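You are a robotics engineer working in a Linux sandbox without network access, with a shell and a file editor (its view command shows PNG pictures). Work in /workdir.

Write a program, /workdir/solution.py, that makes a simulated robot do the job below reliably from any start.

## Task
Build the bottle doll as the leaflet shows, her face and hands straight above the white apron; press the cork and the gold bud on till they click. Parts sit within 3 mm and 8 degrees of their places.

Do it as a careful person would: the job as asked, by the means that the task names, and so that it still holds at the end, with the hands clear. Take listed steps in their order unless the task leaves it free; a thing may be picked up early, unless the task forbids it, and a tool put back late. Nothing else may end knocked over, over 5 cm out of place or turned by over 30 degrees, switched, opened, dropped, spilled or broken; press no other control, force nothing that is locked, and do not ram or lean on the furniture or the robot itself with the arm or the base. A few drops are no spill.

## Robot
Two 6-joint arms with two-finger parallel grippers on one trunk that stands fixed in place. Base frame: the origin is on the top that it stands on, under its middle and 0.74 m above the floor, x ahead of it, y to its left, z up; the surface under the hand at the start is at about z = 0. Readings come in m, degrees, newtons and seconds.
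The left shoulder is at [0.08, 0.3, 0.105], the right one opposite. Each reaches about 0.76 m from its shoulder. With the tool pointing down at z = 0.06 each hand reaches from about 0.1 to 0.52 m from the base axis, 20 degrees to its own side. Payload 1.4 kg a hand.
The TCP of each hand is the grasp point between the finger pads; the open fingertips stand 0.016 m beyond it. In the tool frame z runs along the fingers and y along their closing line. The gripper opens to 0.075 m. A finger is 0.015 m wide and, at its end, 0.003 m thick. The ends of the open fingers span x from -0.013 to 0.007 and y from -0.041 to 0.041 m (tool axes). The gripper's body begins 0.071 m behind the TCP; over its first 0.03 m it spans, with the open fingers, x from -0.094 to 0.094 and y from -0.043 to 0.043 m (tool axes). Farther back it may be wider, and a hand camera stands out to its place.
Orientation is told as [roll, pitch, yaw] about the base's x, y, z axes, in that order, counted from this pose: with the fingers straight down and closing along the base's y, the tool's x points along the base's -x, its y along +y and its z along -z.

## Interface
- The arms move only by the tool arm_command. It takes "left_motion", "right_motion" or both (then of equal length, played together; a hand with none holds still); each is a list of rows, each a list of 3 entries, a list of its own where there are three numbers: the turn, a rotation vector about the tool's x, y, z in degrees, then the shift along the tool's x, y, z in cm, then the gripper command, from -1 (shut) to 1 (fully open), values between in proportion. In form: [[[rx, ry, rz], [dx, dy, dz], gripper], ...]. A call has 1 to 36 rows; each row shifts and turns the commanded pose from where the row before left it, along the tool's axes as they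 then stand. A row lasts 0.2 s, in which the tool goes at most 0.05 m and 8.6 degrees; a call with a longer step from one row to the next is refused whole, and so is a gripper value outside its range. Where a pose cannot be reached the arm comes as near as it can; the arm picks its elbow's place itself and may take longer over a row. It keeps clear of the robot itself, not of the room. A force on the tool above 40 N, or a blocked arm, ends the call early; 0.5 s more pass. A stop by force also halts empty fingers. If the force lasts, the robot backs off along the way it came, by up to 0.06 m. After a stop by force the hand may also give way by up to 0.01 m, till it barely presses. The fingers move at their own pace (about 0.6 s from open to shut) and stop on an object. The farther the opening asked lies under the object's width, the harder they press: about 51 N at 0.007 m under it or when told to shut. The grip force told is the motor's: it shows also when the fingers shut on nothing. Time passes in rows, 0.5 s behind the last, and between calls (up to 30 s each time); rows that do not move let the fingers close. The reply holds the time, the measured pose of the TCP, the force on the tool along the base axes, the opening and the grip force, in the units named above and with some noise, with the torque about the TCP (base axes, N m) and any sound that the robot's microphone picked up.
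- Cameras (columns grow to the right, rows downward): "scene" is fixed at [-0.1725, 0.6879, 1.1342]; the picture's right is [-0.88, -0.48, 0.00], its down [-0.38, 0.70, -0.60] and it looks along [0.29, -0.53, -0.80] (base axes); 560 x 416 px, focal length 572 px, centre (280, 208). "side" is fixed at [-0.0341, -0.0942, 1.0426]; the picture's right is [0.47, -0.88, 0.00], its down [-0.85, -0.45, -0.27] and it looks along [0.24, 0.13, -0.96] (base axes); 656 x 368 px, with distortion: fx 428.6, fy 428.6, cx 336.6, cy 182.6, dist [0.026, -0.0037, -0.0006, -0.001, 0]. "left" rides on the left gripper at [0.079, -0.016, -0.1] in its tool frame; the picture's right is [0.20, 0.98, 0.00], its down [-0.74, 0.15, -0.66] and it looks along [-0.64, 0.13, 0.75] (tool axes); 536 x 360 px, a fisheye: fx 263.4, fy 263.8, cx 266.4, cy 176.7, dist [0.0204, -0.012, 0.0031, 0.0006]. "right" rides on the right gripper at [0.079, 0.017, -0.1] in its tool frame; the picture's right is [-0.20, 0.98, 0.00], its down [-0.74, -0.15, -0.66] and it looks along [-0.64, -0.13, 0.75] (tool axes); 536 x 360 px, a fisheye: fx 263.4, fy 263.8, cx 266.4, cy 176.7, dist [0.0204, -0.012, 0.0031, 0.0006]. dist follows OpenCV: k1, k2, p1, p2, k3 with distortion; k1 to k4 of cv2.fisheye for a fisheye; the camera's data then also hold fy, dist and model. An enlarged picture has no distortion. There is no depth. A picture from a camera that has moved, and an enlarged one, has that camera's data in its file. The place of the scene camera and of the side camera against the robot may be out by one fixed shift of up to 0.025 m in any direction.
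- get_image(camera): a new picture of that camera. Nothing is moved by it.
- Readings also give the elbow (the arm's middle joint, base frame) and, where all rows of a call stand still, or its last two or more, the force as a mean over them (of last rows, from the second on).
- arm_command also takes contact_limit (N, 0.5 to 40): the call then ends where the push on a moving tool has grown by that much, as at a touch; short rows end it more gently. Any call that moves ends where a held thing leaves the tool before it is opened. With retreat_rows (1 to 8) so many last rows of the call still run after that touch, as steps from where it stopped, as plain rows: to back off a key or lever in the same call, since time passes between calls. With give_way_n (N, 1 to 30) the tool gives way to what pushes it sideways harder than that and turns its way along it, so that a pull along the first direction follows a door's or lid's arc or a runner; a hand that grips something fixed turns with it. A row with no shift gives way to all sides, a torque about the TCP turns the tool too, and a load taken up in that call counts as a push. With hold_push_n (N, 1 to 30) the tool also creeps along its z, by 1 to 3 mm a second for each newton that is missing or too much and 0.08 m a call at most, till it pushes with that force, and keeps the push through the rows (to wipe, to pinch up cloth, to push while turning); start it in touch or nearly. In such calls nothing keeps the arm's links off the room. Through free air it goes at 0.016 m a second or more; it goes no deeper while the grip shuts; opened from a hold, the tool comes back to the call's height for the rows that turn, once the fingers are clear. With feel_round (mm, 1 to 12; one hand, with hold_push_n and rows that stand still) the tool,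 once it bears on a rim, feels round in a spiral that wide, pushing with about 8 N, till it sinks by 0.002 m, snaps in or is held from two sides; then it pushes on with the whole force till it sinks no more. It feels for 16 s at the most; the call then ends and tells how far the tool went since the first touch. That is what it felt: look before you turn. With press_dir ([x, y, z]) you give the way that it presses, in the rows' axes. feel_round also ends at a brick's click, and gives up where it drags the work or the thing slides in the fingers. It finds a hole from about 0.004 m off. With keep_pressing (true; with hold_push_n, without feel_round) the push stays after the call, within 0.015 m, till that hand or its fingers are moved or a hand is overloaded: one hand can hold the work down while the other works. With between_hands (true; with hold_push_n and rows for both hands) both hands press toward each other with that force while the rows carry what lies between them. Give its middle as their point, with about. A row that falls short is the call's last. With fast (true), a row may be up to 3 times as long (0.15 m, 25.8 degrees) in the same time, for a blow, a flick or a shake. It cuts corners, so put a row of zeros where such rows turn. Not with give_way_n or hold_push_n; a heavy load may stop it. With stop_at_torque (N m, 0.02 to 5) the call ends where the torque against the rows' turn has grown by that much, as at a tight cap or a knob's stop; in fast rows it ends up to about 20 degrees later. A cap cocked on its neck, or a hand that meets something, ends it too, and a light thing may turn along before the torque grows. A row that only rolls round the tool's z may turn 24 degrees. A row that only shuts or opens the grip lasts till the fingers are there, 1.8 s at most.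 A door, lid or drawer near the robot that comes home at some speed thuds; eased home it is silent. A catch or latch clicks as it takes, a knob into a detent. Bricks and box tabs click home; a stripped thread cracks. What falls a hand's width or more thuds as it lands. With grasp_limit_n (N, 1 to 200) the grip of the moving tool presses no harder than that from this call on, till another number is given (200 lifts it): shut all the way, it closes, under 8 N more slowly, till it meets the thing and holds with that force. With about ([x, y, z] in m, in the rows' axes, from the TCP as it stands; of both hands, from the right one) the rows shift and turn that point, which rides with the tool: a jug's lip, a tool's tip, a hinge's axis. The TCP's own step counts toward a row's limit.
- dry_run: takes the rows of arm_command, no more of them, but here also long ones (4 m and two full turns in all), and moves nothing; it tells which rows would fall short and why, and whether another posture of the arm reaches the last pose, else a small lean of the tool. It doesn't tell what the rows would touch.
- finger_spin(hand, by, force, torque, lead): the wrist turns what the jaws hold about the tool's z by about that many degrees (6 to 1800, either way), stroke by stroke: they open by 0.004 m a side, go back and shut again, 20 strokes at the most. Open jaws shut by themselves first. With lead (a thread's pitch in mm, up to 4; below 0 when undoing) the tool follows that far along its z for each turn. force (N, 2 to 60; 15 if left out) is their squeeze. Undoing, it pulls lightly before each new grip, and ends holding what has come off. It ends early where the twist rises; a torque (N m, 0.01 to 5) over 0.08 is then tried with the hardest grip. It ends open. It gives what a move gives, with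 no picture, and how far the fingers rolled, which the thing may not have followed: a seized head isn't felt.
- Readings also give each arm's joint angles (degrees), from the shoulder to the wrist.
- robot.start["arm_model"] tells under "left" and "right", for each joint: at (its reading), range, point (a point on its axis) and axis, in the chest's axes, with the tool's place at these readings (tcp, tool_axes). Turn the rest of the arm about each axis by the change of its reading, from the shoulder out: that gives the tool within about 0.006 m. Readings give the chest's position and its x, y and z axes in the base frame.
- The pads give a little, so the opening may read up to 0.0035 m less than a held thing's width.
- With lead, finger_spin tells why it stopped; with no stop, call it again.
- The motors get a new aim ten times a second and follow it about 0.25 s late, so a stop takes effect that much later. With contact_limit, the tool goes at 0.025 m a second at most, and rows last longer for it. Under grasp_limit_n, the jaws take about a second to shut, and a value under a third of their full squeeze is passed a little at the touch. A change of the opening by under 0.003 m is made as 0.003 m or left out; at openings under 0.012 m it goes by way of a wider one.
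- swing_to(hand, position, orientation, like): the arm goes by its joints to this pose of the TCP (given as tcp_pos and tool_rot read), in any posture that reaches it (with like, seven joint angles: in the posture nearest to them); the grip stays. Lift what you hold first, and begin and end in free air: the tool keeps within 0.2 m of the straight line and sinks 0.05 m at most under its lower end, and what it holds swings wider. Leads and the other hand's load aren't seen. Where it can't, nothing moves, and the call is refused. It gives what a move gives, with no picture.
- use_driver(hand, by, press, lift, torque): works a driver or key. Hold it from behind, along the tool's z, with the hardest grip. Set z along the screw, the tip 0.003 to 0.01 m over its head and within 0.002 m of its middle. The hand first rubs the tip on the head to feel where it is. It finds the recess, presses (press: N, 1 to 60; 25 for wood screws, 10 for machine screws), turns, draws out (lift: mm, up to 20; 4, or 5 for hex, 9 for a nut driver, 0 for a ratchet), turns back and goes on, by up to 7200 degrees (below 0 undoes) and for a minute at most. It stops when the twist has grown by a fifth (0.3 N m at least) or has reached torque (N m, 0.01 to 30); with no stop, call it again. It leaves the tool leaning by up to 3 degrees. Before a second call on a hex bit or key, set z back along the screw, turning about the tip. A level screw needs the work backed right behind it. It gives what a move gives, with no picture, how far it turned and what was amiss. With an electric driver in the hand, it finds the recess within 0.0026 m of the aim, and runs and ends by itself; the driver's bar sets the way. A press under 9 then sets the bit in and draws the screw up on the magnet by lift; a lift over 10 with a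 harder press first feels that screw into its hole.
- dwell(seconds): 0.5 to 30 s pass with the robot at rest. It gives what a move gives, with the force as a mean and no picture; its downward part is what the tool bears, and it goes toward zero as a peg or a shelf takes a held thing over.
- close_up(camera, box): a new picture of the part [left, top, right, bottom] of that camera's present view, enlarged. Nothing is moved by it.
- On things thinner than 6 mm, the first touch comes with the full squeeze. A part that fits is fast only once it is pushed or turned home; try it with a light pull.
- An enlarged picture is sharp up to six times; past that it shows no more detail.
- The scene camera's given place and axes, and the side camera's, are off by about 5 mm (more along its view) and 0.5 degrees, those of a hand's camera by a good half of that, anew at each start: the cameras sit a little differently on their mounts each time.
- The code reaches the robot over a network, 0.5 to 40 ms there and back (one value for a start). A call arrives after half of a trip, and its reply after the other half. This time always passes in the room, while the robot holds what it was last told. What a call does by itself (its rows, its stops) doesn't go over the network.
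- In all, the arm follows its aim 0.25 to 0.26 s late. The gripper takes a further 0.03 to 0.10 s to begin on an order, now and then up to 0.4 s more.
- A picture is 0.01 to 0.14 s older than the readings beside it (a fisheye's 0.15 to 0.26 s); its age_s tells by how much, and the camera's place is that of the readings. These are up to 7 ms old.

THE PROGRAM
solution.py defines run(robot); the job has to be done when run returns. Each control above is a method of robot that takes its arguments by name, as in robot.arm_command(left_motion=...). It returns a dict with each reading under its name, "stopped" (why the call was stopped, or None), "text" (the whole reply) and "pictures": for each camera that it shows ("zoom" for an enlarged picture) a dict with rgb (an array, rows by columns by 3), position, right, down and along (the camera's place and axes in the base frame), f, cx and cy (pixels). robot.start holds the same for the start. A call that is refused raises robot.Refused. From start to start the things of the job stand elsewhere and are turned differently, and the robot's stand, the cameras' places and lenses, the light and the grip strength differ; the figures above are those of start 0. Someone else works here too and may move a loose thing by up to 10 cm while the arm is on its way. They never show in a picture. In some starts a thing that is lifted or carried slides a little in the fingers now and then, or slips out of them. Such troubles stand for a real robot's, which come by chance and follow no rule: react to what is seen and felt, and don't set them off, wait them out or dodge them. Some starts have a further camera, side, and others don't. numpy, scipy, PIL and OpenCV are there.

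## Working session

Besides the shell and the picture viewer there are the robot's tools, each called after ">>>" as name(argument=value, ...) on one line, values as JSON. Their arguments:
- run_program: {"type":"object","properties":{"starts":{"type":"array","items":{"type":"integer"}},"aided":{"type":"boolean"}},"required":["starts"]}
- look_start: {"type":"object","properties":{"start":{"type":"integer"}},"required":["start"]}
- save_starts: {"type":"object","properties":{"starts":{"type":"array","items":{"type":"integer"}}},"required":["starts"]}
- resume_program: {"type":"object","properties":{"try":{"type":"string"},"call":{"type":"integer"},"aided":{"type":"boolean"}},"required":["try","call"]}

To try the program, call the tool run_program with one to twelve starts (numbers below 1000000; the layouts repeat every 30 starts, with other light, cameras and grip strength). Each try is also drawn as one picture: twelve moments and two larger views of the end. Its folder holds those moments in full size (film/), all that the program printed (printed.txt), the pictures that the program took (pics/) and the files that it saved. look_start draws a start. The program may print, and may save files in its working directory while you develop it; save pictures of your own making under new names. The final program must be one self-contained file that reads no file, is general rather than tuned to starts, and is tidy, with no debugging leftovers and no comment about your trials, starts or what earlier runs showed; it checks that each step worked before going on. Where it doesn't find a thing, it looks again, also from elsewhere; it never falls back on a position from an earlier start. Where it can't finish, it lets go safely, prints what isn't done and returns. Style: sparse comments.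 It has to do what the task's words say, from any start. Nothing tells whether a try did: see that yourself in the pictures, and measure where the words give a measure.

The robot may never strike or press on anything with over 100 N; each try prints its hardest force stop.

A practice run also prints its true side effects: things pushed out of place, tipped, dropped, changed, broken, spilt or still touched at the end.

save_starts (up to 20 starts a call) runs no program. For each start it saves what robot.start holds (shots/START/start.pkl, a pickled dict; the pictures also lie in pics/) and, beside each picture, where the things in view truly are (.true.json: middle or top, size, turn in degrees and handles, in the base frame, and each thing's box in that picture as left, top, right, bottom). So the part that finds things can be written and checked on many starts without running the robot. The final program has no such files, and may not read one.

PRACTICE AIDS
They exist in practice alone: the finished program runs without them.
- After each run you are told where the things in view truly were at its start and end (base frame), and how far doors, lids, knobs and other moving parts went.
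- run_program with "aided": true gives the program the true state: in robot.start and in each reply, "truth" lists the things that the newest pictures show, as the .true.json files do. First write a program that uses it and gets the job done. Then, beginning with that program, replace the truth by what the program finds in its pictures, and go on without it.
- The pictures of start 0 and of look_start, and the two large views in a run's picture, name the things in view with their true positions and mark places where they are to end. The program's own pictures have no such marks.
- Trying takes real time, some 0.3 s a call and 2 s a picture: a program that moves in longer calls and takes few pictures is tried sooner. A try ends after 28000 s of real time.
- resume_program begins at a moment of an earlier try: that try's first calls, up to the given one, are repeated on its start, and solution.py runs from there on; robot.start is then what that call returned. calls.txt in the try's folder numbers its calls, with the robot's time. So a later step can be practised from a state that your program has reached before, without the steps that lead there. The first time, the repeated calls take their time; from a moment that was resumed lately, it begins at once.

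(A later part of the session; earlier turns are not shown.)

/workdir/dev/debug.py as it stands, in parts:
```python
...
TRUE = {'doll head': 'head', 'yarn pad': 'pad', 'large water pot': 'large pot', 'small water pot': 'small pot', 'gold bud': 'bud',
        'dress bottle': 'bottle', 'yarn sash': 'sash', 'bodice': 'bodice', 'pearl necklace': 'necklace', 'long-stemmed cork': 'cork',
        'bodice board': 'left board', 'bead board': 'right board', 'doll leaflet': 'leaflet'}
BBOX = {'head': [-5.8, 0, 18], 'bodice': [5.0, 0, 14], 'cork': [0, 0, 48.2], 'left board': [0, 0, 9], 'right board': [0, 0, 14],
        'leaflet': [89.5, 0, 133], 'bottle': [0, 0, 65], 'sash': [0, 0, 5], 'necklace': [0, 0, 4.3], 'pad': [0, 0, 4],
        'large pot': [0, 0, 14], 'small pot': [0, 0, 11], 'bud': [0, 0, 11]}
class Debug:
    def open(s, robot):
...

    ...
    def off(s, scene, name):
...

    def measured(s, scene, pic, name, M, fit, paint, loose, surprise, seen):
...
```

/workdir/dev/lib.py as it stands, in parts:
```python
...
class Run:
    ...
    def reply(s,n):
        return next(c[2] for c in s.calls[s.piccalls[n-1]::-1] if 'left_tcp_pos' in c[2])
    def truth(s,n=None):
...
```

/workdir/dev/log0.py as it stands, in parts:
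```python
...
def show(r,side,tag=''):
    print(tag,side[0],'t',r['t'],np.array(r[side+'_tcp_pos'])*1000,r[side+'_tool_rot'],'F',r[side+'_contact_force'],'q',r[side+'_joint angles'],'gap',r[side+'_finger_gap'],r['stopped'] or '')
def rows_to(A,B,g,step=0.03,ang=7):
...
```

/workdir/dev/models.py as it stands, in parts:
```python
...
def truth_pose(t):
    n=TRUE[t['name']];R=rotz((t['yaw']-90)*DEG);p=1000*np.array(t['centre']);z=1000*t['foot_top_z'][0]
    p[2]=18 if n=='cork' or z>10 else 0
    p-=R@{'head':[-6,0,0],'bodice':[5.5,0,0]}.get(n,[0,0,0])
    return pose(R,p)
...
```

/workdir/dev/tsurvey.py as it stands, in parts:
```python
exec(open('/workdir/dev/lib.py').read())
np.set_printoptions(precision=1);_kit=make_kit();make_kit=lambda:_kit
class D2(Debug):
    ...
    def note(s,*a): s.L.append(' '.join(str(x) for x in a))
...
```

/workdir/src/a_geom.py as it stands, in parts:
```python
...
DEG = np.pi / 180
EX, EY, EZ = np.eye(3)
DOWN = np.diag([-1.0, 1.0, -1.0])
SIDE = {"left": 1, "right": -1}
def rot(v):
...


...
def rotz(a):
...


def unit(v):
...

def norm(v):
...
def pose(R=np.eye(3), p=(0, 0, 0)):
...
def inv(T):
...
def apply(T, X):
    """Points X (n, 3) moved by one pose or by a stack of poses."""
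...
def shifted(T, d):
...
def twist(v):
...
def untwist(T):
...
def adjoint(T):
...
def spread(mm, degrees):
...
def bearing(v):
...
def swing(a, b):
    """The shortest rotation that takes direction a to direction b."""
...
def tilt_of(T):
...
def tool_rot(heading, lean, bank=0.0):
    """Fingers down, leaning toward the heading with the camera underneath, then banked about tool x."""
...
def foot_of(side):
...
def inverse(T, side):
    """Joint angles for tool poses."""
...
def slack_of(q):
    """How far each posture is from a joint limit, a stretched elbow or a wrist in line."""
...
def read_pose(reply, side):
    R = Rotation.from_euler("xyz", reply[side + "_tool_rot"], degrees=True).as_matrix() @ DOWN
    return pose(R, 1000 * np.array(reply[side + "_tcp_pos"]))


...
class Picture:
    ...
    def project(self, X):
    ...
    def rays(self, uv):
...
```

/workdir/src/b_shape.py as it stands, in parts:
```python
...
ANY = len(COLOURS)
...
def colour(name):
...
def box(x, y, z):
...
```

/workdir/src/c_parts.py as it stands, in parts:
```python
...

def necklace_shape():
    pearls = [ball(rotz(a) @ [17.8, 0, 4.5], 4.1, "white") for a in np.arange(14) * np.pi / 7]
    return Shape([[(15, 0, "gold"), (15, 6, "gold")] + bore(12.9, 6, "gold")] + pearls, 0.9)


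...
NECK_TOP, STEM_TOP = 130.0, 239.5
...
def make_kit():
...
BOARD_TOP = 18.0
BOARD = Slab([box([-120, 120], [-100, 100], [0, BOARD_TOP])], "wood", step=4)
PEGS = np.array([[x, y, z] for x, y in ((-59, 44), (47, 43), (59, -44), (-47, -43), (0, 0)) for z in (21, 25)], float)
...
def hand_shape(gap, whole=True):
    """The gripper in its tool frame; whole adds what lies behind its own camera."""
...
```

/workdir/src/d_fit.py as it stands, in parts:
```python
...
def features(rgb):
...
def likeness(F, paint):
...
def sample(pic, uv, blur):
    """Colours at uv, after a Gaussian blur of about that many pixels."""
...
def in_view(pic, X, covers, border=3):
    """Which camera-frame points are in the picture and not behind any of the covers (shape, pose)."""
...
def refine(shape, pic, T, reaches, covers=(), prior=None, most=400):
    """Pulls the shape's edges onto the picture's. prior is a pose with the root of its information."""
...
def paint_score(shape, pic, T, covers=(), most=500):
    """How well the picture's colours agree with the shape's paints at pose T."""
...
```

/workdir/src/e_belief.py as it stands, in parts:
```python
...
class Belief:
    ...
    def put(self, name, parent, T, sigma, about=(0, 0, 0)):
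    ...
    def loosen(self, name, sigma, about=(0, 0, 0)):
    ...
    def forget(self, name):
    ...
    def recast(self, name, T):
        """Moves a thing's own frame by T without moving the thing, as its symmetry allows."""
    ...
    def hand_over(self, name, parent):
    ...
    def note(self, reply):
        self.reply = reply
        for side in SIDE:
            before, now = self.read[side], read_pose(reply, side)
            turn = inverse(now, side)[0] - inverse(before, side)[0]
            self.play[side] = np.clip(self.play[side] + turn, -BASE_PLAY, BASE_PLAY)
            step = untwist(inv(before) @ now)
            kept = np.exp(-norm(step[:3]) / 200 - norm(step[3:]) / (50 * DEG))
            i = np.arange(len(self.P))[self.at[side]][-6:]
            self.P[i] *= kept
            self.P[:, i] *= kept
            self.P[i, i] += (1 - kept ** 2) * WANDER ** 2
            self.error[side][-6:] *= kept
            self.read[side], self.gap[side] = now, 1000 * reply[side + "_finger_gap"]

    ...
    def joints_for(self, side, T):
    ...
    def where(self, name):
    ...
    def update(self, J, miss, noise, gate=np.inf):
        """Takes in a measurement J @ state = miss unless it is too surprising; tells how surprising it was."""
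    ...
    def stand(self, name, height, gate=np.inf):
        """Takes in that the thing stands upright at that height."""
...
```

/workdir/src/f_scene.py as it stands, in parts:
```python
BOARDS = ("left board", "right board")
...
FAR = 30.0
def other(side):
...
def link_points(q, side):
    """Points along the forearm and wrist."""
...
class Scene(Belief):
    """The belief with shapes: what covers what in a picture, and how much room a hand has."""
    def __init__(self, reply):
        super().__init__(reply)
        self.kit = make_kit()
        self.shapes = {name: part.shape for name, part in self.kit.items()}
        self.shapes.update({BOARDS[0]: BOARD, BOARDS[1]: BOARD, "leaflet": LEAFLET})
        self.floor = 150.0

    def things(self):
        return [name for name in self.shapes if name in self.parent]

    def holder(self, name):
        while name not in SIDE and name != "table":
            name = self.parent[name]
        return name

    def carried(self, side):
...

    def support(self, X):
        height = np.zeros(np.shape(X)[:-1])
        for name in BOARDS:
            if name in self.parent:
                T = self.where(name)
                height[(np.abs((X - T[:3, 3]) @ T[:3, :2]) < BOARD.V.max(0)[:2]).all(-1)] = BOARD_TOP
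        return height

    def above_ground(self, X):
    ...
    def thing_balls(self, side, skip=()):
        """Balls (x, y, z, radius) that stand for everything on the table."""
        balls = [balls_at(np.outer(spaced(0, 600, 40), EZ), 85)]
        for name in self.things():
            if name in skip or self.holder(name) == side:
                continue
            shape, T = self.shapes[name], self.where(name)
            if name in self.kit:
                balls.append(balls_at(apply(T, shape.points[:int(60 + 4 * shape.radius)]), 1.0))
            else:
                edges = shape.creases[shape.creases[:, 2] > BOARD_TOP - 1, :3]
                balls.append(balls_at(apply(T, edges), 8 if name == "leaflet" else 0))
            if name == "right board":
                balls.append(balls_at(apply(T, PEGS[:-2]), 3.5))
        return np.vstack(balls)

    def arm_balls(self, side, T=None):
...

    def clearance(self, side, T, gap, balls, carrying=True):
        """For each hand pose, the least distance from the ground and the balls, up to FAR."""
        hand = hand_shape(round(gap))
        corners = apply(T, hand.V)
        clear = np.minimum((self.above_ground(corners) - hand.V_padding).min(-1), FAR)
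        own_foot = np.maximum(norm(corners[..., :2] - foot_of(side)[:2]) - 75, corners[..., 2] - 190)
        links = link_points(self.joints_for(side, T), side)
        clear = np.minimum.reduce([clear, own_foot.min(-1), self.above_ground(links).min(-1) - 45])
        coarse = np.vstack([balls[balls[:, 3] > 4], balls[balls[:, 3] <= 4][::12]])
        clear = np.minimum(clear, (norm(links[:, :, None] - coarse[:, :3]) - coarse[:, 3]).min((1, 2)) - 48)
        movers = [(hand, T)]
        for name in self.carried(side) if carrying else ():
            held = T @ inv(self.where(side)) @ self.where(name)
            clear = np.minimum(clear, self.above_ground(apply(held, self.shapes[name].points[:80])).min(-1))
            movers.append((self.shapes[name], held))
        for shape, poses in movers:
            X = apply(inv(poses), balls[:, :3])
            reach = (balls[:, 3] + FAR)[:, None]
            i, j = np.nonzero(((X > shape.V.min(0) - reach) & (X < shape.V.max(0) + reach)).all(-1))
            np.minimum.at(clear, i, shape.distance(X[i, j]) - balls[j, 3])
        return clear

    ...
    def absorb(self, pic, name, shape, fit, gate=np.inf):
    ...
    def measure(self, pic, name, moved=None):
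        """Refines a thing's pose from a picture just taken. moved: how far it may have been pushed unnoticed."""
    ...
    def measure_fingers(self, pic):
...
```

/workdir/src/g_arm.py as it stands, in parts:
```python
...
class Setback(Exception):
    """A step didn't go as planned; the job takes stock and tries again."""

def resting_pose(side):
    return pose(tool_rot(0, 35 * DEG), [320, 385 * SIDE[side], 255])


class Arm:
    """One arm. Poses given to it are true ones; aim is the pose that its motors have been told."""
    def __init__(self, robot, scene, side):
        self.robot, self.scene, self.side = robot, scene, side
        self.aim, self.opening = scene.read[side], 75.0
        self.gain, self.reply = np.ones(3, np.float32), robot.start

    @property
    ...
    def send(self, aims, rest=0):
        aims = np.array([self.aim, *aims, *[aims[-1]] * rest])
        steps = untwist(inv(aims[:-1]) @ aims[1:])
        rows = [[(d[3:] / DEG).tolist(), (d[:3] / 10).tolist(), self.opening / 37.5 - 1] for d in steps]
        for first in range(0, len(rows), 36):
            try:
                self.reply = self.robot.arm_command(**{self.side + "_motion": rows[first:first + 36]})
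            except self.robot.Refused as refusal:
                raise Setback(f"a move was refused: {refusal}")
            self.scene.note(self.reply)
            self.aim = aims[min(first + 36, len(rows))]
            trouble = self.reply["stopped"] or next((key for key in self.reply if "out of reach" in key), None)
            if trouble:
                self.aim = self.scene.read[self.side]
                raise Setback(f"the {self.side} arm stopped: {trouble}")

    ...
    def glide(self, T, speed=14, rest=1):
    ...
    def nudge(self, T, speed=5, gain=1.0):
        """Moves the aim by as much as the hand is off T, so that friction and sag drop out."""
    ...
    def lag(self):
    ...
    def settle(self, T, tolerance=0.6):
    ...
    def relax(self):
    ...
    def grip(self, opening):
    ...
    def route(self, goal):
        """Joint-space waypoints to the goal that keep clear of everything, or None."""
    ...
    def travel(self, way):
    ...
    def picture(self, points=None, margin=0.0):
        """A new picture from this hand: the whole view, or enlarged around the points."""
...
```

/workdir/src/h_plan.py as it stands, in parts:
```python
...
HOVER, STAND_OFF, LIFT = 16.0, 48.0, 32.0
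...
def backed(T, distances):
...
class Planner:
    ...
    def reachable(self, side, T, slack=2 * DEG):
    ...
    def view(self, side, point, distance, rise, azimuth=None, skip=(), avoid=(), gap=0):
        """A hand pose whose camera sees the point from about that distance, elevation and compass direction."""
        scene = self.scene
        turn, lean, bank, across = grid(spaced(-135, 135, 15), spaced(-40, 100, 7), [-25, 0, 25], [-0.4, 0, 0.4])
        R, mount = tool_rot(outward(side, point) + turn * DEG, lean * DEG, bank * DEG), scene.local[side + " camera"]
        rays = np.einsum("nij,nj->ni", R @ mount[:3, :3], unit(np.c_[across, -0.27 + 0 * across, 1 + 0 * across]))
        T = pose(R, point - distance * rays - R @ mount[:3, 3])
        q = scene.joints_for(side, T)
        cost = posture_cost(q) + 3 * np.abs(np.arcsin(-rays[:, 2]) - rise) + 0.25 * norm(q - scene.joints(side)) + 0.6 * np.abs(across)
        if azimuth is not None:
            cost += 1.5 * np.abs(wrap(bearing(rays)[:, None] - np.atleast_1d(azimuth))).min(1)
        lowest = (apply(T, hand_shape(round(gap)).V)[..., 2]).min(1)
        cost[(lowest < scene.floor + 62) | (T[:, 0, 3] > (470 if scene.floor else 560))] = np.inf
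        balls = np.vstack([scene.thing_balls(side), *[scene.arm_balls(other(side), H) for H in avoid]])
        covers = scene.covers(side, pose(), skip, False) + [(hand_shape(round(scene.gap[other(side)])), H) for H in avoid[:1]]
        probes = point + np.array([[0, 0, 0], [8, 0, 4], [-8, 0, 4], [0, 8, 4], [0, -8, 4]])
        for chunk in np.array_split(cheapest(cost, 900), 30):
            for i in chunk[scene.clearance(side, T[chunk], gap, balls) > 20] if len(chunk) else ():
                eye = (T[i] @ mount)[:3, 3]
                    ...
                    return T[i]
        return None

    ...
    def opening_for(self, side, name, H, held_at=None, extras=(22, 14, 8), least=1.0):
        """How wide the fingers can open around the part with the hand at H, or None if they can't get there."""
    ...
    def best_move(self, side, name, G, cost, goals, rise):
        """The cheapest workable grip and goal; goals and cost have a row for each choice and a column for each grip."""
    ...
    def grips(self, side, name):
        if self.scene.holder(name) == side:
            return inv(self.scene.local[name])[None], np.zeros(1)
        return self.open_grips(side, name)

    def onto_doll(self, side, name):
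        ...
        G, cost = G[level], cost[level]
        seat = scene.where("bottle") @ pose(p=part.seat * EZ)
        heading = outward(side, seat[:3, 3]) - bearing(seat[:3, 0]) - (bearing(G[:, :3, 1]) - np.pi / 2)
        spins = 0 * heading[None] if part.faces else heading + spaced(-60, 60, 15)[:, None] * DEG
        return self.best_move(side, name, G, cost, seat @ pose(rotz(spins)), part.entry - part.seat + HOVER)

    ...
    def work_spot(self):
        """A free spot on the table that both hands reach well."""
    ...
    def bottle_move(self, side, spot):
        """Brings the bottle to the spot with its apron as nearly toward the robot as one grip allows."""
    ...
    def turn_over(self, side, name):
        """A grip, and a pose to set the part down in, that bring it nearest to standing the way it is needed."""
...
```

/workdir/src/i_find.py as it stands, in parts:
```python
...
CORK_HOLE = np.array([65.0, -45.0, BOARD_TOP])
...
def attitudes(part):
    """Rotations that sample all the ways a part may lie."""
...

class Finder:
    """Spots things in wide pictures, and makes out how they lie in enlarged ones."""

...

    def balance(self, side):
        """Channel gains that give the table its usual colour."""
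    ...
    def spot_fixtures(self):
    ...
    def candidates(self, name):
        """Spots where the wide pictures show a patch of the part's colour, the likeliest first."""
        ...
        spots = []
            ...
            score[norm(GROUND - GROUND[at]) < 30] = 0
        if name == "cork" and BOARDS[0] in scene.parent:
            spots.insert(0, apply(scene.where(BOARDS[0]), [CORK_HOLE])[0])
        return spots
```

```bash
cd /workdir && python3 - <<'EOF'
s=open('src/i_find.py').read()
a=s.index('        if name == "cork" and BOARDS[0] in scene.parent:')
s=s[:a]+'''        return spots

    def identify(self, pic, name, spot, parent="table"):
        """Makes out how a part lies that is on the ground near the spot, or in a hand with its centre there."""
        scene, part = self.scene, self.scene.kit[name]
        shape, camera, R = part.shape, scene.where(pic.camera + " camera"), attitudes(part)
        heights = -((shape.points - part.centre) @ R[:, 2].T).min(0) * (parent == "table")
        guesses = inv(camera) @ pose(R, spot + np.outer(heights, EZ) - R @ part.centre)
        covers = scene.covers(pic.camera, camera, [name])
        patch = Patch(pic, shape, norm(spot - camera[:3, 3]), covers)
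        cover, guesses = patch.slide(guesses, 12)
        starts, left = [], cover.copy()
        for k in range(10):
            i = np.argmax(left - 1e6 * (R[:, 2, 2] < 0.999) * (k == 0))
            starts.append(guesses[i])
            agree = np.einsum("nij,ij->nj", R, R[i])
            left[(agree.min(1) if part.faces else agree[:, 2]) > np.cos(26 * DEG)] = -np.inf
        root = np.diag(1 / spread(0.25 * shape.radius, 20)) @ adjoint(pose(p=-part.centre))
        reaches = np.array([4.5, 3, 2, 1.4, 1.1]) * max(1, shape.radius / 40)
        fits = [refine(shape, pic, T, reaches, covers, (T, root), 200) for T in starts]
        fits = [refine(shape, pic, fit.T, [1.5, 1.0, 1.0], covers, (fit.T, root)) for fit in fits]
        cover = patch.slide(np.array([fit.T for fit in fits]), 0)[0]
        merit = np.array([fit.score for fit in fits]) + 0.5 * cover / max(cover.max(), 1e-6)
        for i, fit in enumerate(fits):
            X = apply(camera @ fit.T, shape.points)
            afloat = (X[:, 2] - scene.support(X)).min() if parent == "table" else 0
            merit[i] -= 0.03 * max(abs(afloat) - 4, 0) + (fit.count < 40) - 0.015 * (tilt_of(camera @ fit.T) < 8 * DEG)
        fit = fits[merit.argmax()]
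        paint = paint_score(shape, pic, fit.T, covers)
        seen = merit.max() > 0.72 and fit.score > 0.25 and paint > 0.5
        DBG.note("identify", name, [(round(m, 2), round(f.score, 2), round(tilt_of(camera @ f.T) / DEG)) for m, f in zip(merit.tolist(), fits)])  #D
        if seen:
            scene.put(name, parent, inv(scene.where(parent)) @ camera @ fit.T, spread(25, 20))
            scene.absorb(pic, name, shape, fit)
        DBG.measured(scene, pic, name, fit.T, fit, paint, False, -2, seen)  #D
        return seen
'''
s=s.replace('''class Finder:''','''class Patch:
    """An enlarged picture boiled down to how much each spot speaks for each of a shape's paints."""

    def __init__(self, pic, shape, distance, covers):
        self.pic, self.shape = pic, shape
        self.cell = max(1.2, shape.radius / 18) * pic.f[0] / distance
        uv = np.stack(np.meshgrid(*(np.arange(0, n, self.cell) for n in pic.size)), -1)
        F = features(sample(pic, uv, 0.35 * self.cell))
        free = in_view(pic, (distance - 0.3 * shape.radius) * pic.rays(uv.reshape(-1, 2)), covers, 0).reshape(F.shape[:2])
        like = np.array([likeness(F, paint) ** 0.5 for paint in range(ANY + 1)])
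        for plain in (norm(F[..., 1:]) < 0.2, like[colour("wood")] > 0.7):
            if (plain & free).mean() > 0.2:
                like = like * (1 - 0.75 * np.exp(-0.5 * norm((F - np.median(F[plain & free], 0)) / [0.3, 0.06, 0.07]) ** 2))
        like[ANY] = like[[paint for paint in np.unique(shape.paint) if paint != ANY]].max(0)
        self.evidence = ((like - 0.42) * free).astype(np.float32)

    def slide(self, poses, most):
        """Each pose shifted across the picture to where it covers most evidence, and how much that is."""
        shape, skin, rim = self.shape, self.shape.skin[:260], 2 * most + 2
        padded = np.pad(self.evidence, ((0, 0), (rim, rim), (rim, rim)))
        windows = np.lib.stride_tricks.sliding_window_view(padded, (2 * most + 1,) * 2, (1, 2))
        covered, moved = [], []
        for T in poses:
            X = apply(T, shape.V[skin])
            area = -np.sum(unit(X) * (shape.N[skin] @ T[:3, :3].T), -1)
            cells = np.round(self.pic.project(X[area > 0]) / self.cell).astype(int) + rim - most
            u, v = np.clip(cells, 0, np.array(windows.shape[2:0:-1]) - 1).T
            total = np.tensordot(area[area > 0], windows[shape.paint[skin][area > 0], v, u], 1)
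            shift = (np.array(np.unravel_index(total.argmax(), total.shape))[::-1] - most) * self.cell
            centre = apply(T, [shape.middle])[0]
            covered.append(total.max())
            moved.append(shifted(T, self.pic.rays(self.pic.project(centre) + shift) * norm(centre) - centre))
        return np.array(covered), np.array(moved)


class Finder:''')
open('src/i_find.py','w').write(s)

s=open('src/f_scene.py').read()
s=s.replace('''        return [name for name in self.shapes if name in self.parent]

    def holder(self, name):
        while name not in SIDE and name != "table":
            name = self.parent[name]
        return name
''','''        return [name for name in self.shapes if self.holder(name)]

    def holder(self, name):
        """The table or the hand that bears a thing; None if its place is unknown."""
        while name not in (*SIDE, "table", None):
            name = self.parent.get(name)
        return name
''')
s=s.replace("if name in skip or self.holder(name) == side:","if name in skip or self.holder(name) in SIDE and side in (None, self.holder(name)):")
s=s.replace('''    def support(self, X):''','''    def on_doll(self):
        return [name for name in self.kit if self.parent.get(name) == "bottle"]

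    def spindle(self, name):
        """The neck or stem that a part goes on, and the doll's frame as that has it."""
        if self.kit[name].entry < STEM_TOP:
            return "bottle", self.where("bottle")
        return "cork", self.where("cork") @ pose(p=-NECK_TOP * EZ)

    def misfit(self, name):
        """How far a part is beside its place and above it, and how far it is tilted and turned."""
        T = inv(self.where("bottle")) @ self.where(name)
        return norm(T[:2, 3]), T[2, 3] - self.kit[name].seat, tilt_of(T), bearing(T[:3, 0]) * self.kit[name].faces

    def support(self, X):''')
open('src/f_scene.py','w').write(s)

s=open('src/h_plan.py').read()
s=s.replace('''        seat = scene.where("bottle") @ pose(p=part.seat * EZ)
''','''        seat = scene.spindle(name)[1] @ pose(p=part.seat * EZ)
''')
s=s.replace('''        return self.best_move(side, name, G, cost, seat @ pose(rotz(spins)), part.entry - part.seat + HOVER)''','''        if scene.parent[name] == "bottle":
            spins = 0 * heading[None] + (0 if part.faces else bearing(scene.local[name][:3, 0]))
            return self.best_move(side, name, G, cost, seat @ pose(rotz(spins)), 0)
        return self.best_move(side, name, G, cost, seat @ pose(rotz(spins)), part.entry - part.seat + HOVER)''')
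s=s.replace("cost[(lowest < scene.floor + 62) |","cost[(lowest < max(scene.floor + 22, 62)) |")
s=s.replace("        if self.scene.holder(name) == side:\n            return inv","        if self.scene.parent[name] == side:\n            return inv")
open('src/h_plan.py','w').write(s)

s=open('src/g_arm.py').read()
s=s.replace('''        self.gain, self.reply = np.ones(3, np.float32), robot.start
''','''        self.gain, self.clicked = np.ones(3, np.float32), False
''')
s=s.replace("self.reply = self.robot.arm_command","reply = self.robot.arm_command").replace("self.scene.note(self.reply)\n","self.scene.note(reply)\n            self.clicked |= \"click\" in reply[\"text\"].lower()\n")
s=s.replace('''trouble = self.reply["stopped"] or next((key for key in self.reply if''','''trouble = reply["stopped"] or next((key for key in reply if''')
open('src/g_arm.py','w').write(s)
s=open('src/c_parts.py').read()
s=s.replace("box([-120, 120], [-100, 100], [0, BOARD_TOP])","box([-119.6, 119.6], [-99.6, 99.6], [0, BOARD_TOP])")
open('src/c_parts.py','w').write(s)
s=open('src/f_scene.py').read()
s=s.replace("self.floor = 150.0","self.floor = 135.0")
open('src/f_scene.py','w').write(s)
EOF
cat > src/j_job.py <<'EOF'


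# ---------------------------------------------------------------- the job

# Poses of the left hand that together overlook its half of the table: x, y, heading, lean, bank.
SURVEY = [(320, 340, 20, 10, 15), (360, 460, -80, -10, -15), (320, 260, -60, 0, -15), (320, 140, 40, -10, 15)]
PUSHED, SLID = spread([3, 3, 1], [3, 3, 6]), spread(2.5, 9)
NUDGED = spread([3, 3, 0.2], [0.3, 0.3, 4])


class Job:
    def __init__(self, robot):
        self.scene = Scene(robot.start)
        self.arms = {side: Arm(robot, self.scene, side) for side in SIDE}
        self.planner, self.finder = Planner(self.scene), Finder(self.scene)
        self.done, self.clicked, self.searches = [], set(), 0

    # Getting about

    def sides_near(self, point):
        return sorted(SIDE, key=lambda side: norm(point - foot_of(side)))

    def go(self, side, T):
        scene, arm = self.scene, self.arms[side]
        crowded = scene.clearance(side, np.array([T, backed(T, -STAND_OFF)]), scene.gap[side], scene.arm_balls(other(side)), False, False)
        way = arm.route(T) if crowded.min() > 10 else None
        if way is None:
            self.park(other(side))
            way = arm.route(T)
        if way is None:
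            raise Setback(f"the {side} arm finds no free way")
        arm.travel(way)

    def park(self, side):
        arm = self.arms[side]
        if norm((arm.T - resting_pose(side))[:3, 3]) > 15:
            way = arm.route(resting_pose(side))
            if way is None:
                raise Setback(f"the {side} arm finds no way back")
            arm.travel(way)

    # Looking

    def begin(self):
        for side, arm in self.arms.items():
            arm.glide(shifted(arm.T, (150 - arm.T[2, 3]) * EZ), rest=0)
            arm.glide(pose(tool_rot(0, 10 * DEG), np.r_[arm.T[:2, 3] - [15, 0], 185]))
            for opening in (75, 30):
                arm.grip(opening)
                self.scene.measure_fingers(arm.picture(apply(arm.T, box([7], [-opening / 2 - 8, opening / 2 + 8], [-35, 18])), 8))
            self.park(side)

    def survey(self):
        """Wide pictures of the whole table, from somewhat other poses each time."""
        scene, finder, rng = self.scene, self.finder, np.random.default_rng(self.searches)
        finder.pictures = []
        for side, arm in self.arms.items():
            if scene.carried(side):
                continue
            arm.grip(0)
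            for x, y, *angles in SURVEY:
                heading, lean, bank = (np.array(angles) + min(self.searches, 1) * rng.uniform([-25, 0, -8], [25, 15, 8])) * DEG
                T = pose(tool_rot(SIDE[side] * heading, lean, SIDE[side] * bank), [x, SIDE[side] * y, 200])
                if self.planner.reachable(side, T) and scene.clearance(side, T[None], 0, scene.thing_balls(side)) > 14:
                    self.go(side, T)
                    finder.pictures.append(arm.picture())
            self.park(side)
            if not self.searches:
                arm.gain[:] = finder.balance(side)
        self.searches += 1
        finder.spot_fixtures()

    def look(self, side, names, moved=None):
        """One enlarged picture around the first of the things; tells whether that one was where it was thought."""
        scene, name = self.scene, names[0]
        pic = self.arms[side].picture(apply(scene.where(name), scene.shapes[name].points[:60]), 14)
        return [scene.measure(pic, other_name, moved if other_name == name else None) for other_name in names][0]

    def identify(self, side, name, spot, parent="table"):
        radius = self.scene.shapes[name].radius
        centre = spot + (self.scene.kit[name].centre * 0.8 if parent == "table" else 0)
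        return self.finder.identify(self.arms[side].picture(centre[None], 1.25 * radius + 14), name, spot, parent)

    def ground(self, name):
        """Takes a part to stand upright on the ground if it looks so."""
        scene, part = self.scene, self.scene.kit[name]
        if part.flips and tilt_of(scene.where(name)) > np.pi / 2:
            scene.recast(name, pose(rot(np.pi * EX), 2 * part.centre))
        T = scene.where(name)
        if tilt_of(T) < 9 * DEG:
            scene.stand(name, float(scene.support(T[:3, 3][None])[0]), 4)

    def face(self, name, spot, rise=55 * DEG):
        """Brings a free hand's camera to bear on a spot; tells which hand."""
        scene, distance = self.scene, 170 + 2 * self.scene.shapes[name].radius
        for reach in (distance, distance + 70):
            for side in self.sides_near(spot):
                T = None if scene.carried(side) else self.planner.view(side, spot + scene.kit[name].centre, reach, rise, skip=[name])
                if T is not None:
                    self.arms[side].grip(0)
                    self.go(side, T)
                    return side
        return None

    def inspect(self, name, spot, rise=55 * DEG):
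        side = self.face(name, spot, 35 * DEG if name == "bottle" else rise)
        if side and self.identify(side, name, spot):
            self.ground(name)
            DBG.say("found", name, DBG.off(self.scene, name))  #D
            return True
        return False

    def inspect_cork_hole(self):
        scene = self.scene
        if scene.holder(BOARDS[0]):
            T = scene.where(BOARDS[0]) @ pose(p=CORK_HOLE)
            side = self.face("cork", T[:3, 3], 30 * DEG)
            scene.put("cork", "table", T, spread([1.5, 1.5, 0.5], [1.5, 1.5, 0]))
            if not (side and self.look(side, ["cork"], NUDGED)):
                scene.forget("cork")
        return scene.holder("cork")

    def spot(self, name):
        if name == "cork" and self.inspect_cork_hole():
            return True
        return any(self.inspect(name, spot) for spot in self.finder.candidates(name)[:2 + self.searches // 2])

    def take_stock(self):
        scene = self.scene
        self.survey()
        for name in ("bottle", "cork"):
            self.spot(name)
        scene.floor = 72.0 if scene.holder("bottle") and scene.holder("cork") else scene.floor
        for name in scene.kit:
            if not scene.holder(name):
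                self.spot(name)

    def find(self, name):
        for _ in range(3):
            self.survey()
            if self.spot(name):
                return
        raise GiveUp(f"the {name} can't be found")

    def recognise(self, side, name):
        """Checks from where the hand is that a part lies as believed; raises if plans for it have to be made anew."""
        scene, before = self.scene, self.scene.where(name)
        parent = scene.parent[name]
        if self.look(side, [name], SLID if parent in SIDE else PUSHED):
            change = untwist(inv(before) @ scene.where(name))
            if parent in SIDE or norm(change[:3]) < 8 and norm(change[3:5]) < 12 * DEG:
                return
        elif parent in SIDE:
            self.identify(side, name, scene.centre(name), side)
        else:
            spot = scene.centre(name)
            spot[2] = scene.support(spot[None])[0]
            scene.forget(name)
            if parent == "table" and self.identify(side, name, spot):
                self.ground(name)
        raise Setback(f"the {name} isn't as it was")

    # Handling

    def holds(self, side, name):
        return self.scene.gap[side] > min(0.6 * self.scene.kit[name].width, self.scene.kit[name].width - 4.5)

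    def grasp(self, side, name, G):
        scene, arm, part = self.scene, self.arms[side], self.scene.kit[name]
        opening = self.planner.opening_for(side, name, scene.where(name) @ G)
        arm.grip(opening)
        self.go(side, backed(scene.where(name) @ G, STAND_OFF))
        for back in (20, 0):
            self.recognise(side, name)
            arm.glide(backed(scene.where(name) @ G, back), 8)
        arm.settle(scene.where(name) @ G)
        DBG.say("grasp", name, side, "open", opening, DBG.off(scene, name), "miss", untwist(inv(scene.where(name) @ G) @ arm.T)[:3], "lag", arm.lag())  #D
        arm.grip(0)
        DBG.say("gap", scene.gap[side])  #D
        if not -6.5 < scene.gap[side] - part.width < 3 or not self.holds(side, name):
            arm.grip(opening)
            scene.loosen(name, PUSHED, part.centre)
            arm.glide(backed(arm.T, STAND_OFF), 8)
            raise Setback(f"the grip on the {name} isn't right")
        scene.hand_over(name, side)
        scene.loosen(name, spread(1.2, 3), part.centre)

    def pick(self, side, name, G):
        arm = self.arms[side]
        self.grasp(side, name, G)
        arm.relax()
        arm.glide(shifted(arm.T, LIFT * EZ), 6)
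        self.recognise(side, name)
        DBG.say("held", name, untwist(self.scene.local[name] @ G) / spread(1, 1), DBG.off(self.scene, name))  #D

    def release(self, side, name, parent):
        scene, arm = self.scene, self.arms[side]
        opening = self.planner.opening_for(side, name, arm.T, None, (14, 8), 0.5) or scene.kit[name].width + 8
        scene.hand_over(name, parent)
        arm.grip(opening)
        arm.glide(backed(arm.T, 20), 5, 0)
        arm.glide(backed(arm.T, STAND_OFF - 20), 10)

    def set_down(self, side, name, goal):
        scene, arm, part = self.scene, self.arms[side], self.scene.kit[name]
        self.go(side, shifted(goal @ inv(scene.local[name]), LIFT * EZ))
        self.recognise(side, name)
        H = goal @ inv(scene.local[name])
        corners = hand_shape(round(part.width + 14))
        H = shifted(H, max(0, 0.8 - (scene.above_ground(apply(H, corners.V)) - corners.V_padding).min()) * EZ)
        if not self.planner.reachable(side, H):
            raise Setback(f"the {name} has shifted in the fingers")
        arm.glide(shifted(H, 5 * EZ), 6)
        arm.nudge(shifted(H, 2 * EZ))
        arm.nudge(shifted(H, -0.3 * EZ))
        self.release(side, name, "table")
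        scene.loosen(name, spread([1.5, 1.5, 2], [2, 2, 2]) * (1 + tilt_of(goal) / (8 * DEG)), part.centre)
        self.recognise(side, name)
        self.ground(name)
        DBG.say("set down", name, DBG.off(scene, name))  #D

    def watch(self, side, name, poses):
        """Brings the other hand's camera to see the doll from the side; tells whether it got there."""
        scene, part, watcher = self.scene, self.scene.kit[name], other(side)
        point = apply(scene.where("bottle"), [(0.7 * min(part.entry, STEM_TOP) + 0.3 * part.seat) * EZ])[0]
        across = bearing(poses[0][:3, 1]) + np.array([0, np.pi])
        for distance in (235, 290):
            T = self.planner.view(watcher, point, distance, 12 * DEG, across, ["bottle", name, *scene.on_doll()], poses)
            if T is not None:
                self.arms[watcher].grip(0)
                self.go(watcher, T)
                return True
        self.park(watcher)
        return False

    def check_bottle(self, side):
        """Looks whether the doll still stands where it was."""
        scene = self.scene
        if not self.look(side, ["bottle"], NUDGED):
            scene.forget("bottle")
            raise Setback("the bottle isn't where it was")

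    def line_up(self, side, name, watched):
        """Measures the held part against the neck or stem under it."""
        scene, part = self.scene, self.scene.kit[name]
        spindle, frame = scene.spindle(name)
        top = min(part.entry, NECK_TOP if spindle == "bottle" else STEM_TOP)
        points = np.vstack([apply(scene.where(name), part.shape.points[:60]), apply(frame, [top * EZ, (top - 55) * EZ])])
        points = points[points[:, 2] < top + 85]
        sure = []
        for viewer in [side] + [other(side)] * watched:
            pic = self.arms[viewer].picture(points, 16)
            held = scene.measure(pic, name, SLID if viewer == side else None)
            below = [scene.measure(pic, thing) for thing in dict.fromkeys([spindle, *scene.on_doll()[-1:]])]
            sure.append((held, any(below)))
        if not sure[0][0]:
            self.recognise(side, name)
        if not np.any(sure, 0)[1]:
            raise Setback(f"the {spindle} isn't seen under the {name}")

    def thread(self, side, name, goal):
        scene, arm, part = self.scene, self.arms[side], self.scene.kit[name]
        spin = bearing((inv(scene.spindle(name)[1]) @ goal)[:3, 0])

        def hand_at(height):
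            return scene.spindle(name)[1] @ pose(rotz(spin), height * EZ) @ inv(scene.local[name])

        heights = np.linspace(part.entry + HOVER, part.seat, 4)
        watched = self.watch(side, name, [hand_at(h) for h in heights] + [backed(hand_at(part.seat), STAND_OFF)])
        if watched:
            self.check_bottle(other(side))
        self.go(side, hand_at(part.entry + HOVER))
        for height in (HOVER, 5):
            self.line_up(side, name, watched)
            if not self.planner.reachable(side, np.array([hand_at(h) for h in heights])):
                raise Setback(f"the {name} has shifted in the fingers")
            arm.glide(hand_at(part.entry + height), 5) if height < HOVER else None
            arm.settle(hand_at(part.entry + 5)) if height < HOVER else arm.nudge(hand_at(part.entry + 8))
        self.line_up(side, name, watched)
        arm.settle(hand_at(part.entry + 2), 0.45)
        DBG.say("aligned", name, "watched", watched, (inv(scene.spindle(name)[1]) @ scene.where(name))[:3, 3], "lag", arm.lag(), DBG.off(scene, name), "|", DBG.off(scene, "bottle"))  #D
        self.lower(side, name, hand_at)
        if watched:
            self.look(other(side), ["bottle"], NUDGED)
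            self.look(other(side), [name], spread([0.5, 0.5, 4], [2, 2, 12]))

    def height_on_doll(self, name):
        return (inv(self.scene.where("bottle")) @ self.scene.where(name))[2, 3]

    def lower(self, side, name, hand_at):
        """Guides the held part down to its seat, presses it home if it clicks, and lets go."""
        scene, arm, part = self.scene, self.arms[side], self.scene.kit[name]
        height, arm.clicked = self.height_on_doll(name), False
        while height > part.seat + 0.3:
            step = 3.5 if height > part.entry - 7 else 14 if height > part.seat + 18 else 5
            height = max(height - step, part.seat + 0.2)
            arm.nudge(hand_at(height), 4)
            behind = self.height_on_doll(name) - height
            DBG.note("lower", round(height, 1), round(behind, 1), (inv(scene.spindle(name)[1]) @ scene.where(name))[:2, 3], "lag", arm.lag(), scene.reply[side + "_contact_force"])  #D
            if behind > 2 and arm.lag()[2] < -5.5:
                if height + behind > part.seat + (7 if part.clicks else 3):
                    raise Setback(f"the {name} sticks")
                break
        if part.clicks:
            self.press(side, name, hand_at)
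        arm.relax()
        DBG.say("seated", name, np.array(scene.misfit(name)) / [1, 1, DEG, DEG], arm.clicked, "|", DBG.off(scene, "bottle"))  #D
        self.release(side, name, "bottle")
        self.drop_in(name)

    def press(self, side, name, hand_at):
        arm = self.arms[side]
        try:
            while not arm.clicked and arm.lag()[2] > -32:
                arm.nudge(hand_at(self.height_on_doll(name) - 3), 3)
                DBG.note("press", round(self.height_on_doll(name), 1), "lag", arm.lag(), self.scene.reply[side + "_contact_force"], arm.clicked)  #D
                if self.height_on_doll(name) < self.scene.kit[name].seat - 8:
                    break
        finally:
            if arm.clicked:
                self.clicked.add(name)

    def drop_in(self, name):
        """Takes a part that was let go on the neck or stem to have come to rest on its seat."""
        scene, part = self.scene, self.scene.kit[name]
        spin = 0 if name == "cork" else bearing((inv(scene.where("bottle")) @ scene.where(name))[:3, 0])
        scene.put(name, "bottle", pose(rotz(spin), part.seat * EZ), spread([0.5, 0.5, 1.5], [1, 1, 4 * (part.faces or name == "necklace")]))
        scene.loosen("bottle", spread([1.5, 1.5, 0.02], [0.05, 0.05, 2]))

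    def adjust(self, name):
        """Takes hold of a part on the doll again, to turn it or press it home."""
        scene = self.scene
        moves = {side: self.planner.onto_doll(side, name) for side in SIDE}
        if not any(moves.values()):
            raise Setback(f"the {name} can't be gripped on the doll")
        side = min((side for side in SIDE if moves[side]), key=lambda side: moves[side][0])
        _, G, goal = moves[side]
        spin = bearing((inv(scene.spindle(name)[1]) @ goal)[:3, 0])
        self.park(other(side))
        self.grasp(side, name, G)
        self.recognise(side, name)

        def hand_at(height):
            return scene.spindle(name)[1] @ pose(rotz(spin), height * EZ) @ inv(scene.local[name])

        self.arms[side].settle(hand_at(self.height_on_doll(name) + 0.5))
        self.lower(side, name, hand_at)

    def sits(self, name):
        """Looks at a part on the doll from the front; tells whether it sits as it should."""
        scene, part = self.scene, self.scene.kit[name]
        doll = scene.where("bottle")
        point = apply(doll, [(0.75 * part.seat + 15) * EZ])[0]
        for side in sorted(SIDE, key=lambda side: norm(self.arms[side].T[:3, 3] - point)):
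            T = self.planner.view(side, point, 260, 22 * DEG, bearing(-doll[:3, 0]), ["bottle", *scene.on_doll()])
            if T is not None:
                self.arms[side].grip(0)
                self.go(side, T)
                self.check_bottle(side)
                if self.look(side, [name], spread([0.5, 0.5, 4], [2, 2, 12])):
                    beside, above, tilt, turn = scene.misfit(name)
                    DBG.say("sits", name, np.array([beside, above, tilt / DEG, turn / DEG]), DBG.off(scene, name), "|", DBG.off(scene, "bottle"))  #D
                    return beside < 2.5 and abs(above) < 2.5 and abs(turn) < 4 * DEG and (name in self.clicked or not part.clicks)
        scene.forget(name)
        raise Setback(f"the {name} isn't on the doll")

    # Steps

    def place_bottle(self):
        """One step toward the bottle standing between the arms, its apron to the robot; True once it does."""
        scene, planner = self.scene, self.planner
        T, spot, side = scene.where("bottle"), planner.work_spot(), scene.parent["bottle"]
        if side in SIDE:
            move = planner.bottle_move(side, spot)
            self.set_down(side, "bottle", move[2] if move else pose(rotz(bearing(T[:3, 0])), T[:3, 3] * [1, 1, 0]))
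            return False
        if tilt_of(T) < 5 * DEG and norm(T[:3, 3] - spot) < 30 and T[0, 0] < -np.cos(25 * DEG):
            return True
        moves = [(move[0], side, move[1]) for side in SIDE if (move := planner.bottle_move(side, spot))]
        if not moves:
            return tilt_of(T) < 5 * DEG
        _, side, G = min(moves, key=lambda move: move[0])
        self.pick(side, "bottle", G)
        return False

    def place(self, name):
        """One step toward the part sitting on the doll; True once it does."""
        scene, planner, parent = self.scene, self.planner, self.scene.parent[name]
        if parent == "bottle":
            if self.sits(name):
                return True
            self.adjust(name)
        elif parent in SIDE:
            if move := planner.onto_doll(parent, name):
                self.thread(parent, name, move[2])
            elif move := planner.turn_over(parent, name):
                self.set_down(parent, name, move[2])
            else:
                raise Setback(f"there is no place for the {name}")
        else:
            for side in self.sides_near(scene.centre(name)):
                move = planner.onto_doll(side, name)
                DBG.say("plan", name, side, move and round(move[0], 2))  #D
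                if move := move or planner.turn_over(side, name):
                    self.pick(side, name, move[1])
                    return False
            scene.forget(name)
            raise Setback(f"the {name} can't be gripped")
        return False

    def recover(self):
        """Gets the hands clear of the doll, and notes what they have lost."""
        scene = self.scene
        for side, arm in self.arms.items():
            for name in [name for name in scene.kit if scene.parent.get(name) == side]:
                part = scene.kit[name]
                threaded = name != "bottle" and scene.holder("bottle") and scene.misfit(name)[0] < 8
                threaded = threaded and self.height_on_doll(name) < part.entry + 4
                arm.send([arm.aim], 2)
                if threaded and (name in self.clicked or not self.holds(side, name)):
                    arm.relax()
                    self.release(side, name, "bottle")
                    self.drop_in(name)
                elif threaded:
                    arm.glide(shifted(arm.T, (part.entry + HOVER - self.height_on_doll(name)) * EZ), 6)
                    scene.loosen("bottle", NUDGED / 2)
                elif not self.holds(side, name):
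                    scene.forget(name)

    def build(self):
        scene = self.scene
        self.begin()
        self.take_stock()
        scene.floor = 0.0
        for name in scene.kit:
            for _ in range(18):
                try:
                    for needed in ("bottle", name):
                        if not scene.holder(needed):
                            self.find(needed)
                    if self.place_bottle() if name == "bottle" else self.place(name):
                        self.done.append(name)
                        DBG.say("DONE", name)  #D
                        break
                except Setback as setback:
                    DBG.say("SETBACK", setback)  #D
                    self.recover()
            else:
                raise GiveUp(f"the {name} won't go on")
        for side in SIDE:
            self.park(side)


def run(robot):
    job = Job(robot)
    try:
        job.build()
        print("The doll is built.")
    except (GiveUp, Setback) as reason:
        DBG.say("GIVE UP", reason)  #D
        print(f"Stopped: {reason}. Not done: " + ", ".join(name for name in job.scene.kit if name not in job.done))
EOF
python3 - <<'EOF'
s=open('/workdir/src/g_arm.py').read()
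s=s.replace('''def resting_pose''','''class GiveUp(Exception):
    """The job can't be finished."""


def resting_pose''')
open('/workdir/src/g_arm.py','w').write(s)
s=open('/workdir/src/f_scene.py').read()
a=s.index("    def clearance(");b=s.index("        coarse = ")
s=s[:a]+'''    def clearance(self, side, T, gap, balls, carrying=True, ground=True):
        """For each hand pose, the least distance from the ground and the balls, up to FAR."""
        hand = hand_shape(round(gap))
        corners, links = apply(T, hand.V), link_points(self.joints_for(side, T), side)
        own_foot = np.maximum(norm(corners[..., :2] - foot_of(side)[:2]) - 75, corners[..., 2] - 190)
        clear = np.minimum(own_foot.min(-1), FAR)
        if ground:
            clear = np.minimum.reduce([clear, (self.above_ground(corners) - hand.V_padding).min(-1), self.above_ground(links).min(-1) - 45])
'''+s[b:]
open('/workdir/src/f_scene.py','w').write(s)
s=open('/workdir/src/j_job.py').read()
s=s.replace('''        for height in (HOVER, 5):
            self.line_up(side, name, watched)
            if not self.planner.reachable(side, np.array([hand_at(h) for h in heights])):
                raise Setback(f"the {name} has shifted in the fingers")
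            arm.glide(hand_at(part.entry + height), 5) if height < HOVER else None
            arm.settle(hand_at(part.entry + 5)) if height < HOVER else arm.nudge(hand_at(part.entry + 8))
        self.line_up(side, name, watched)
        arm.settle(hand_at(part.entry + 2), 0.45)
''','''        for height in (6, 2):
            self.line_up(side, name, watched)
            if not self.planner.reachable(side, np.array([hand_at(h) for h in heights])):
                raise Setback(f"the {name} has shifted in the fingers")
            arm.nudge(hand_at(part.entry + height))
            arm.settle(hand_at(part.entry + height), 0.5)
''')
open('/workdir/src/j_job.py','w').write(s)
EOF
cat > dev/fake.py <<'EOF'
# kinematic dry run of the job with perfect sight
exec(open('/workdir/dev/lib.py').read())
np.set_printoptions(precision=1)
_kit=make_kit();make_kit=lambda:_kit
class Fake:
    class Refused(Exception): pass
    def __init__(s,start):
        s.start=start;s.T={k:read_pose(start,k) for k in SIDE};s.gap={k:75. for k in SIDE};s.t=0;s.n=0;s.job=None
    def arm_command(s,**k):
        (key,rows),=k.items();side=key[:-7];s.n+=1
        for w,d,g in rows:
            assert norm(w)<=8.6 and norm(d)<=5,(w,d)
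            s.T[side]=s.T[side]@twist(np.r_[np.array(d)*10,np.array(w)*DEG]);s.t+=.2
            if slack_of(inverse(s.T[side],side))<-1*DEG: DBG.say('SLACK',inverse(s.T[side],side)/DEG)
        s.gap[side]=(g+1)*37.5;sc=s.job.scene;s.t+=.5
        for n,p in sc.kit.items():
            if sc.holder(n) and g==-1 and hand_shape(int(p.width-4)).distance(apply(inv(sc.where(side))@sc.where(n),p.shape.points)).min()<0: s.gap[side]=p.width
        r={'stopped':None,'text':'click','t':s.t}
        for k in SIDE: r.update({k+'_tcp_pos':s.T[k][:3,3]/1000,k+'_tool_rot':Rotation.from_matrix(s.T[k][:3,:3]@DOWN).as_euler('xyz',True),k+'_finger_gap':s.gap[k]/1000,k+'_contact_force':0})
        return r
class D3(Quiet):
    def say(s,*a):
        if VERB or a[0] in('SETBACK','GIVE UP','SLACK'): print('  ',f'{time.time()-T0:.0f}',*a,flush=True)
        if a[0]=='plan': LOG.append(f'{a[1][:5]} {a[3]}')
        if a[0]=='set down': LOG.append('sd')
        if a[0]=='aligned' and not a[3]: LOG.append('UNWATCHED')
DBG=D3();VERB=len(sys.argv)>3
def truth_of(n):
    out={}
    for f in glob.glob(f'shots/{n}/pics/*.true.json'): out.update({TRUE[t['name']]:t for t in json.load(open(f))['things'] if t['name'] in TRUE})
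    return out
class J(Job):
    def begin(s):
        for side,a in s.arms.items(): a.glide(pose(tool_rot(0,10*DEG),np.r_[a.T[:2,3]-[15,0],185]));s.park(side)
    def take_stock(s):
        rng=np.random.default_rng(N);sc=s.scene
        for n,t in sorted(truth_of(N).items(),key=lambda x:x[0] in sc.kit):
            R=rotz((t['yaw']+(-90 if n in sc.kit else 90))*DEG);c=1000*np.array(t['centre']);p=c-R@BBOX[n]
            if n not in sc.kit: p[2]=0
            elif 3<t['tilt']<177:
                best=None
                for a in rng.uniform(0,6.28,24):
                    Q=rot(t['tilt']*DEG*(rotz(a)@EX))@R;T=pose(Q,c-Q@BBOX[n]);X=apply(T,sc.shapes[n].points);T=shifted(T,(1000*t['foot_top_z'][0]-X[:,2].min())*EZ)
                    sc.floor=-50;d=sc.above_ground(apply(T,sc.shapes[n].points)).min();d=abs(d) if d<6 else 0
                    if best is None or d<best[0]: best=d,T
                R,p=best[1][:3,:3],best[1][:3,3]
            else: p[2]=18 if n=='cork' or t['foot_top_z'][0]>.01 else 0
            sc.put(n,'table',pose(R,p),spread(.1,.1))
        sc.floor=72
        for n in sc.kit:
            c=sc.centre(n);c[2]=sc.support(c[None])[0]
            if not s.face(n,c): LOG.append('NOVIEW '+n)
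    def look(s,*a): return True
    def line_up(s,*a): pass
    def find(s,n): raise GiveUp(n)
    def ground(s,n):
        sc=s.scene;T=sc.where(n)
        if tilt_of(T)<(40 if sc.kit[n].flips else 22)*DEG: sc.put(n,'table',pose(swing(T[:3,2],EZ)@T[:3,:3],np.r_[T[:2,3],sc.support(T[None,:3,3])[0]]),spread(.1,.1))
        LOG.append(f't{tilt_of(T)/DEG:.0f}')
for N in range(int(sys.argv[1]),int(sys.argv[2])):
    T0=time.time();LOG=[];r=Fake(pickle.load(open(f'shots/{N}/start.pkl','rb')));j=J(r.start and r);r.job=j
    try: j.build()
    except (GiveUp,Setback) as e: LOG.append('FAIL '+str(e))
    print(N,f'{time.time()-T0:.0f}s {r.t:.0f}s {r.n}',j.scene.where('bottle')[:2,3],', '.join(LOG),flush=True)
EOF
export OMP_NUM_THREADS=1; timeout 550 python3 dev/fake.py 0 1 v 2>&1 | cut -c1-170 | tail -70
```

```text
   2 grasp bottle left open 47  miss [ 0.  0. -0.] lag [ 0.  0. -0.]
   2 gap 25.0
   2 held bottle [-0. -0.  0.  0. -0. -0.] 
   3 set down bottle 
   3 DONE bottle
Traceback (most recent call last):
  File "/workdir/dev/fake.py", line 62, in <module>
    try: j.build()
         ~~~~~~~^^
  File "/workdir/src/j_job.py", line 439, in build
    if self.place_bottle() if name == "bottle" else self.place(name):
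                                                    ~~~~~~~~~~^^^^^^
  File "/workdir/src/j_job.py", line 400, in place
    move = planner.onto_doll(side, name)
  File "/workdir/src/h_plan.py", line 145, in onto_doll
    return self.best_move(side, name, G, cost, seat @ pose(rotz(spins)), part.entry - part.seat + HOVER)
                                                           ~~~~^^^^^^^
  File "/workdir/src/a_geom.py", line 24, in rotz
    return rot(np.multiply.outer(a, EZ))
  File "/workdir/src/a_geom.py", line 16, in rot
    return Rotation.from_rotvec(np.asarray(v, float)).as_matrix()
           ~~~~~~~~~~~~~~~~~~~~^^^^^^^^^^^^^^^^^^^^^^
  File "scipy/spatial/transform/_rotation.pyx", line 1280, in scipy.spatial.transform._rotation.Rotation.from_rotvec
ValueError: Expected `rot_vec` to have shape (3,) or (N, 3), got (9, 488, 3)
```

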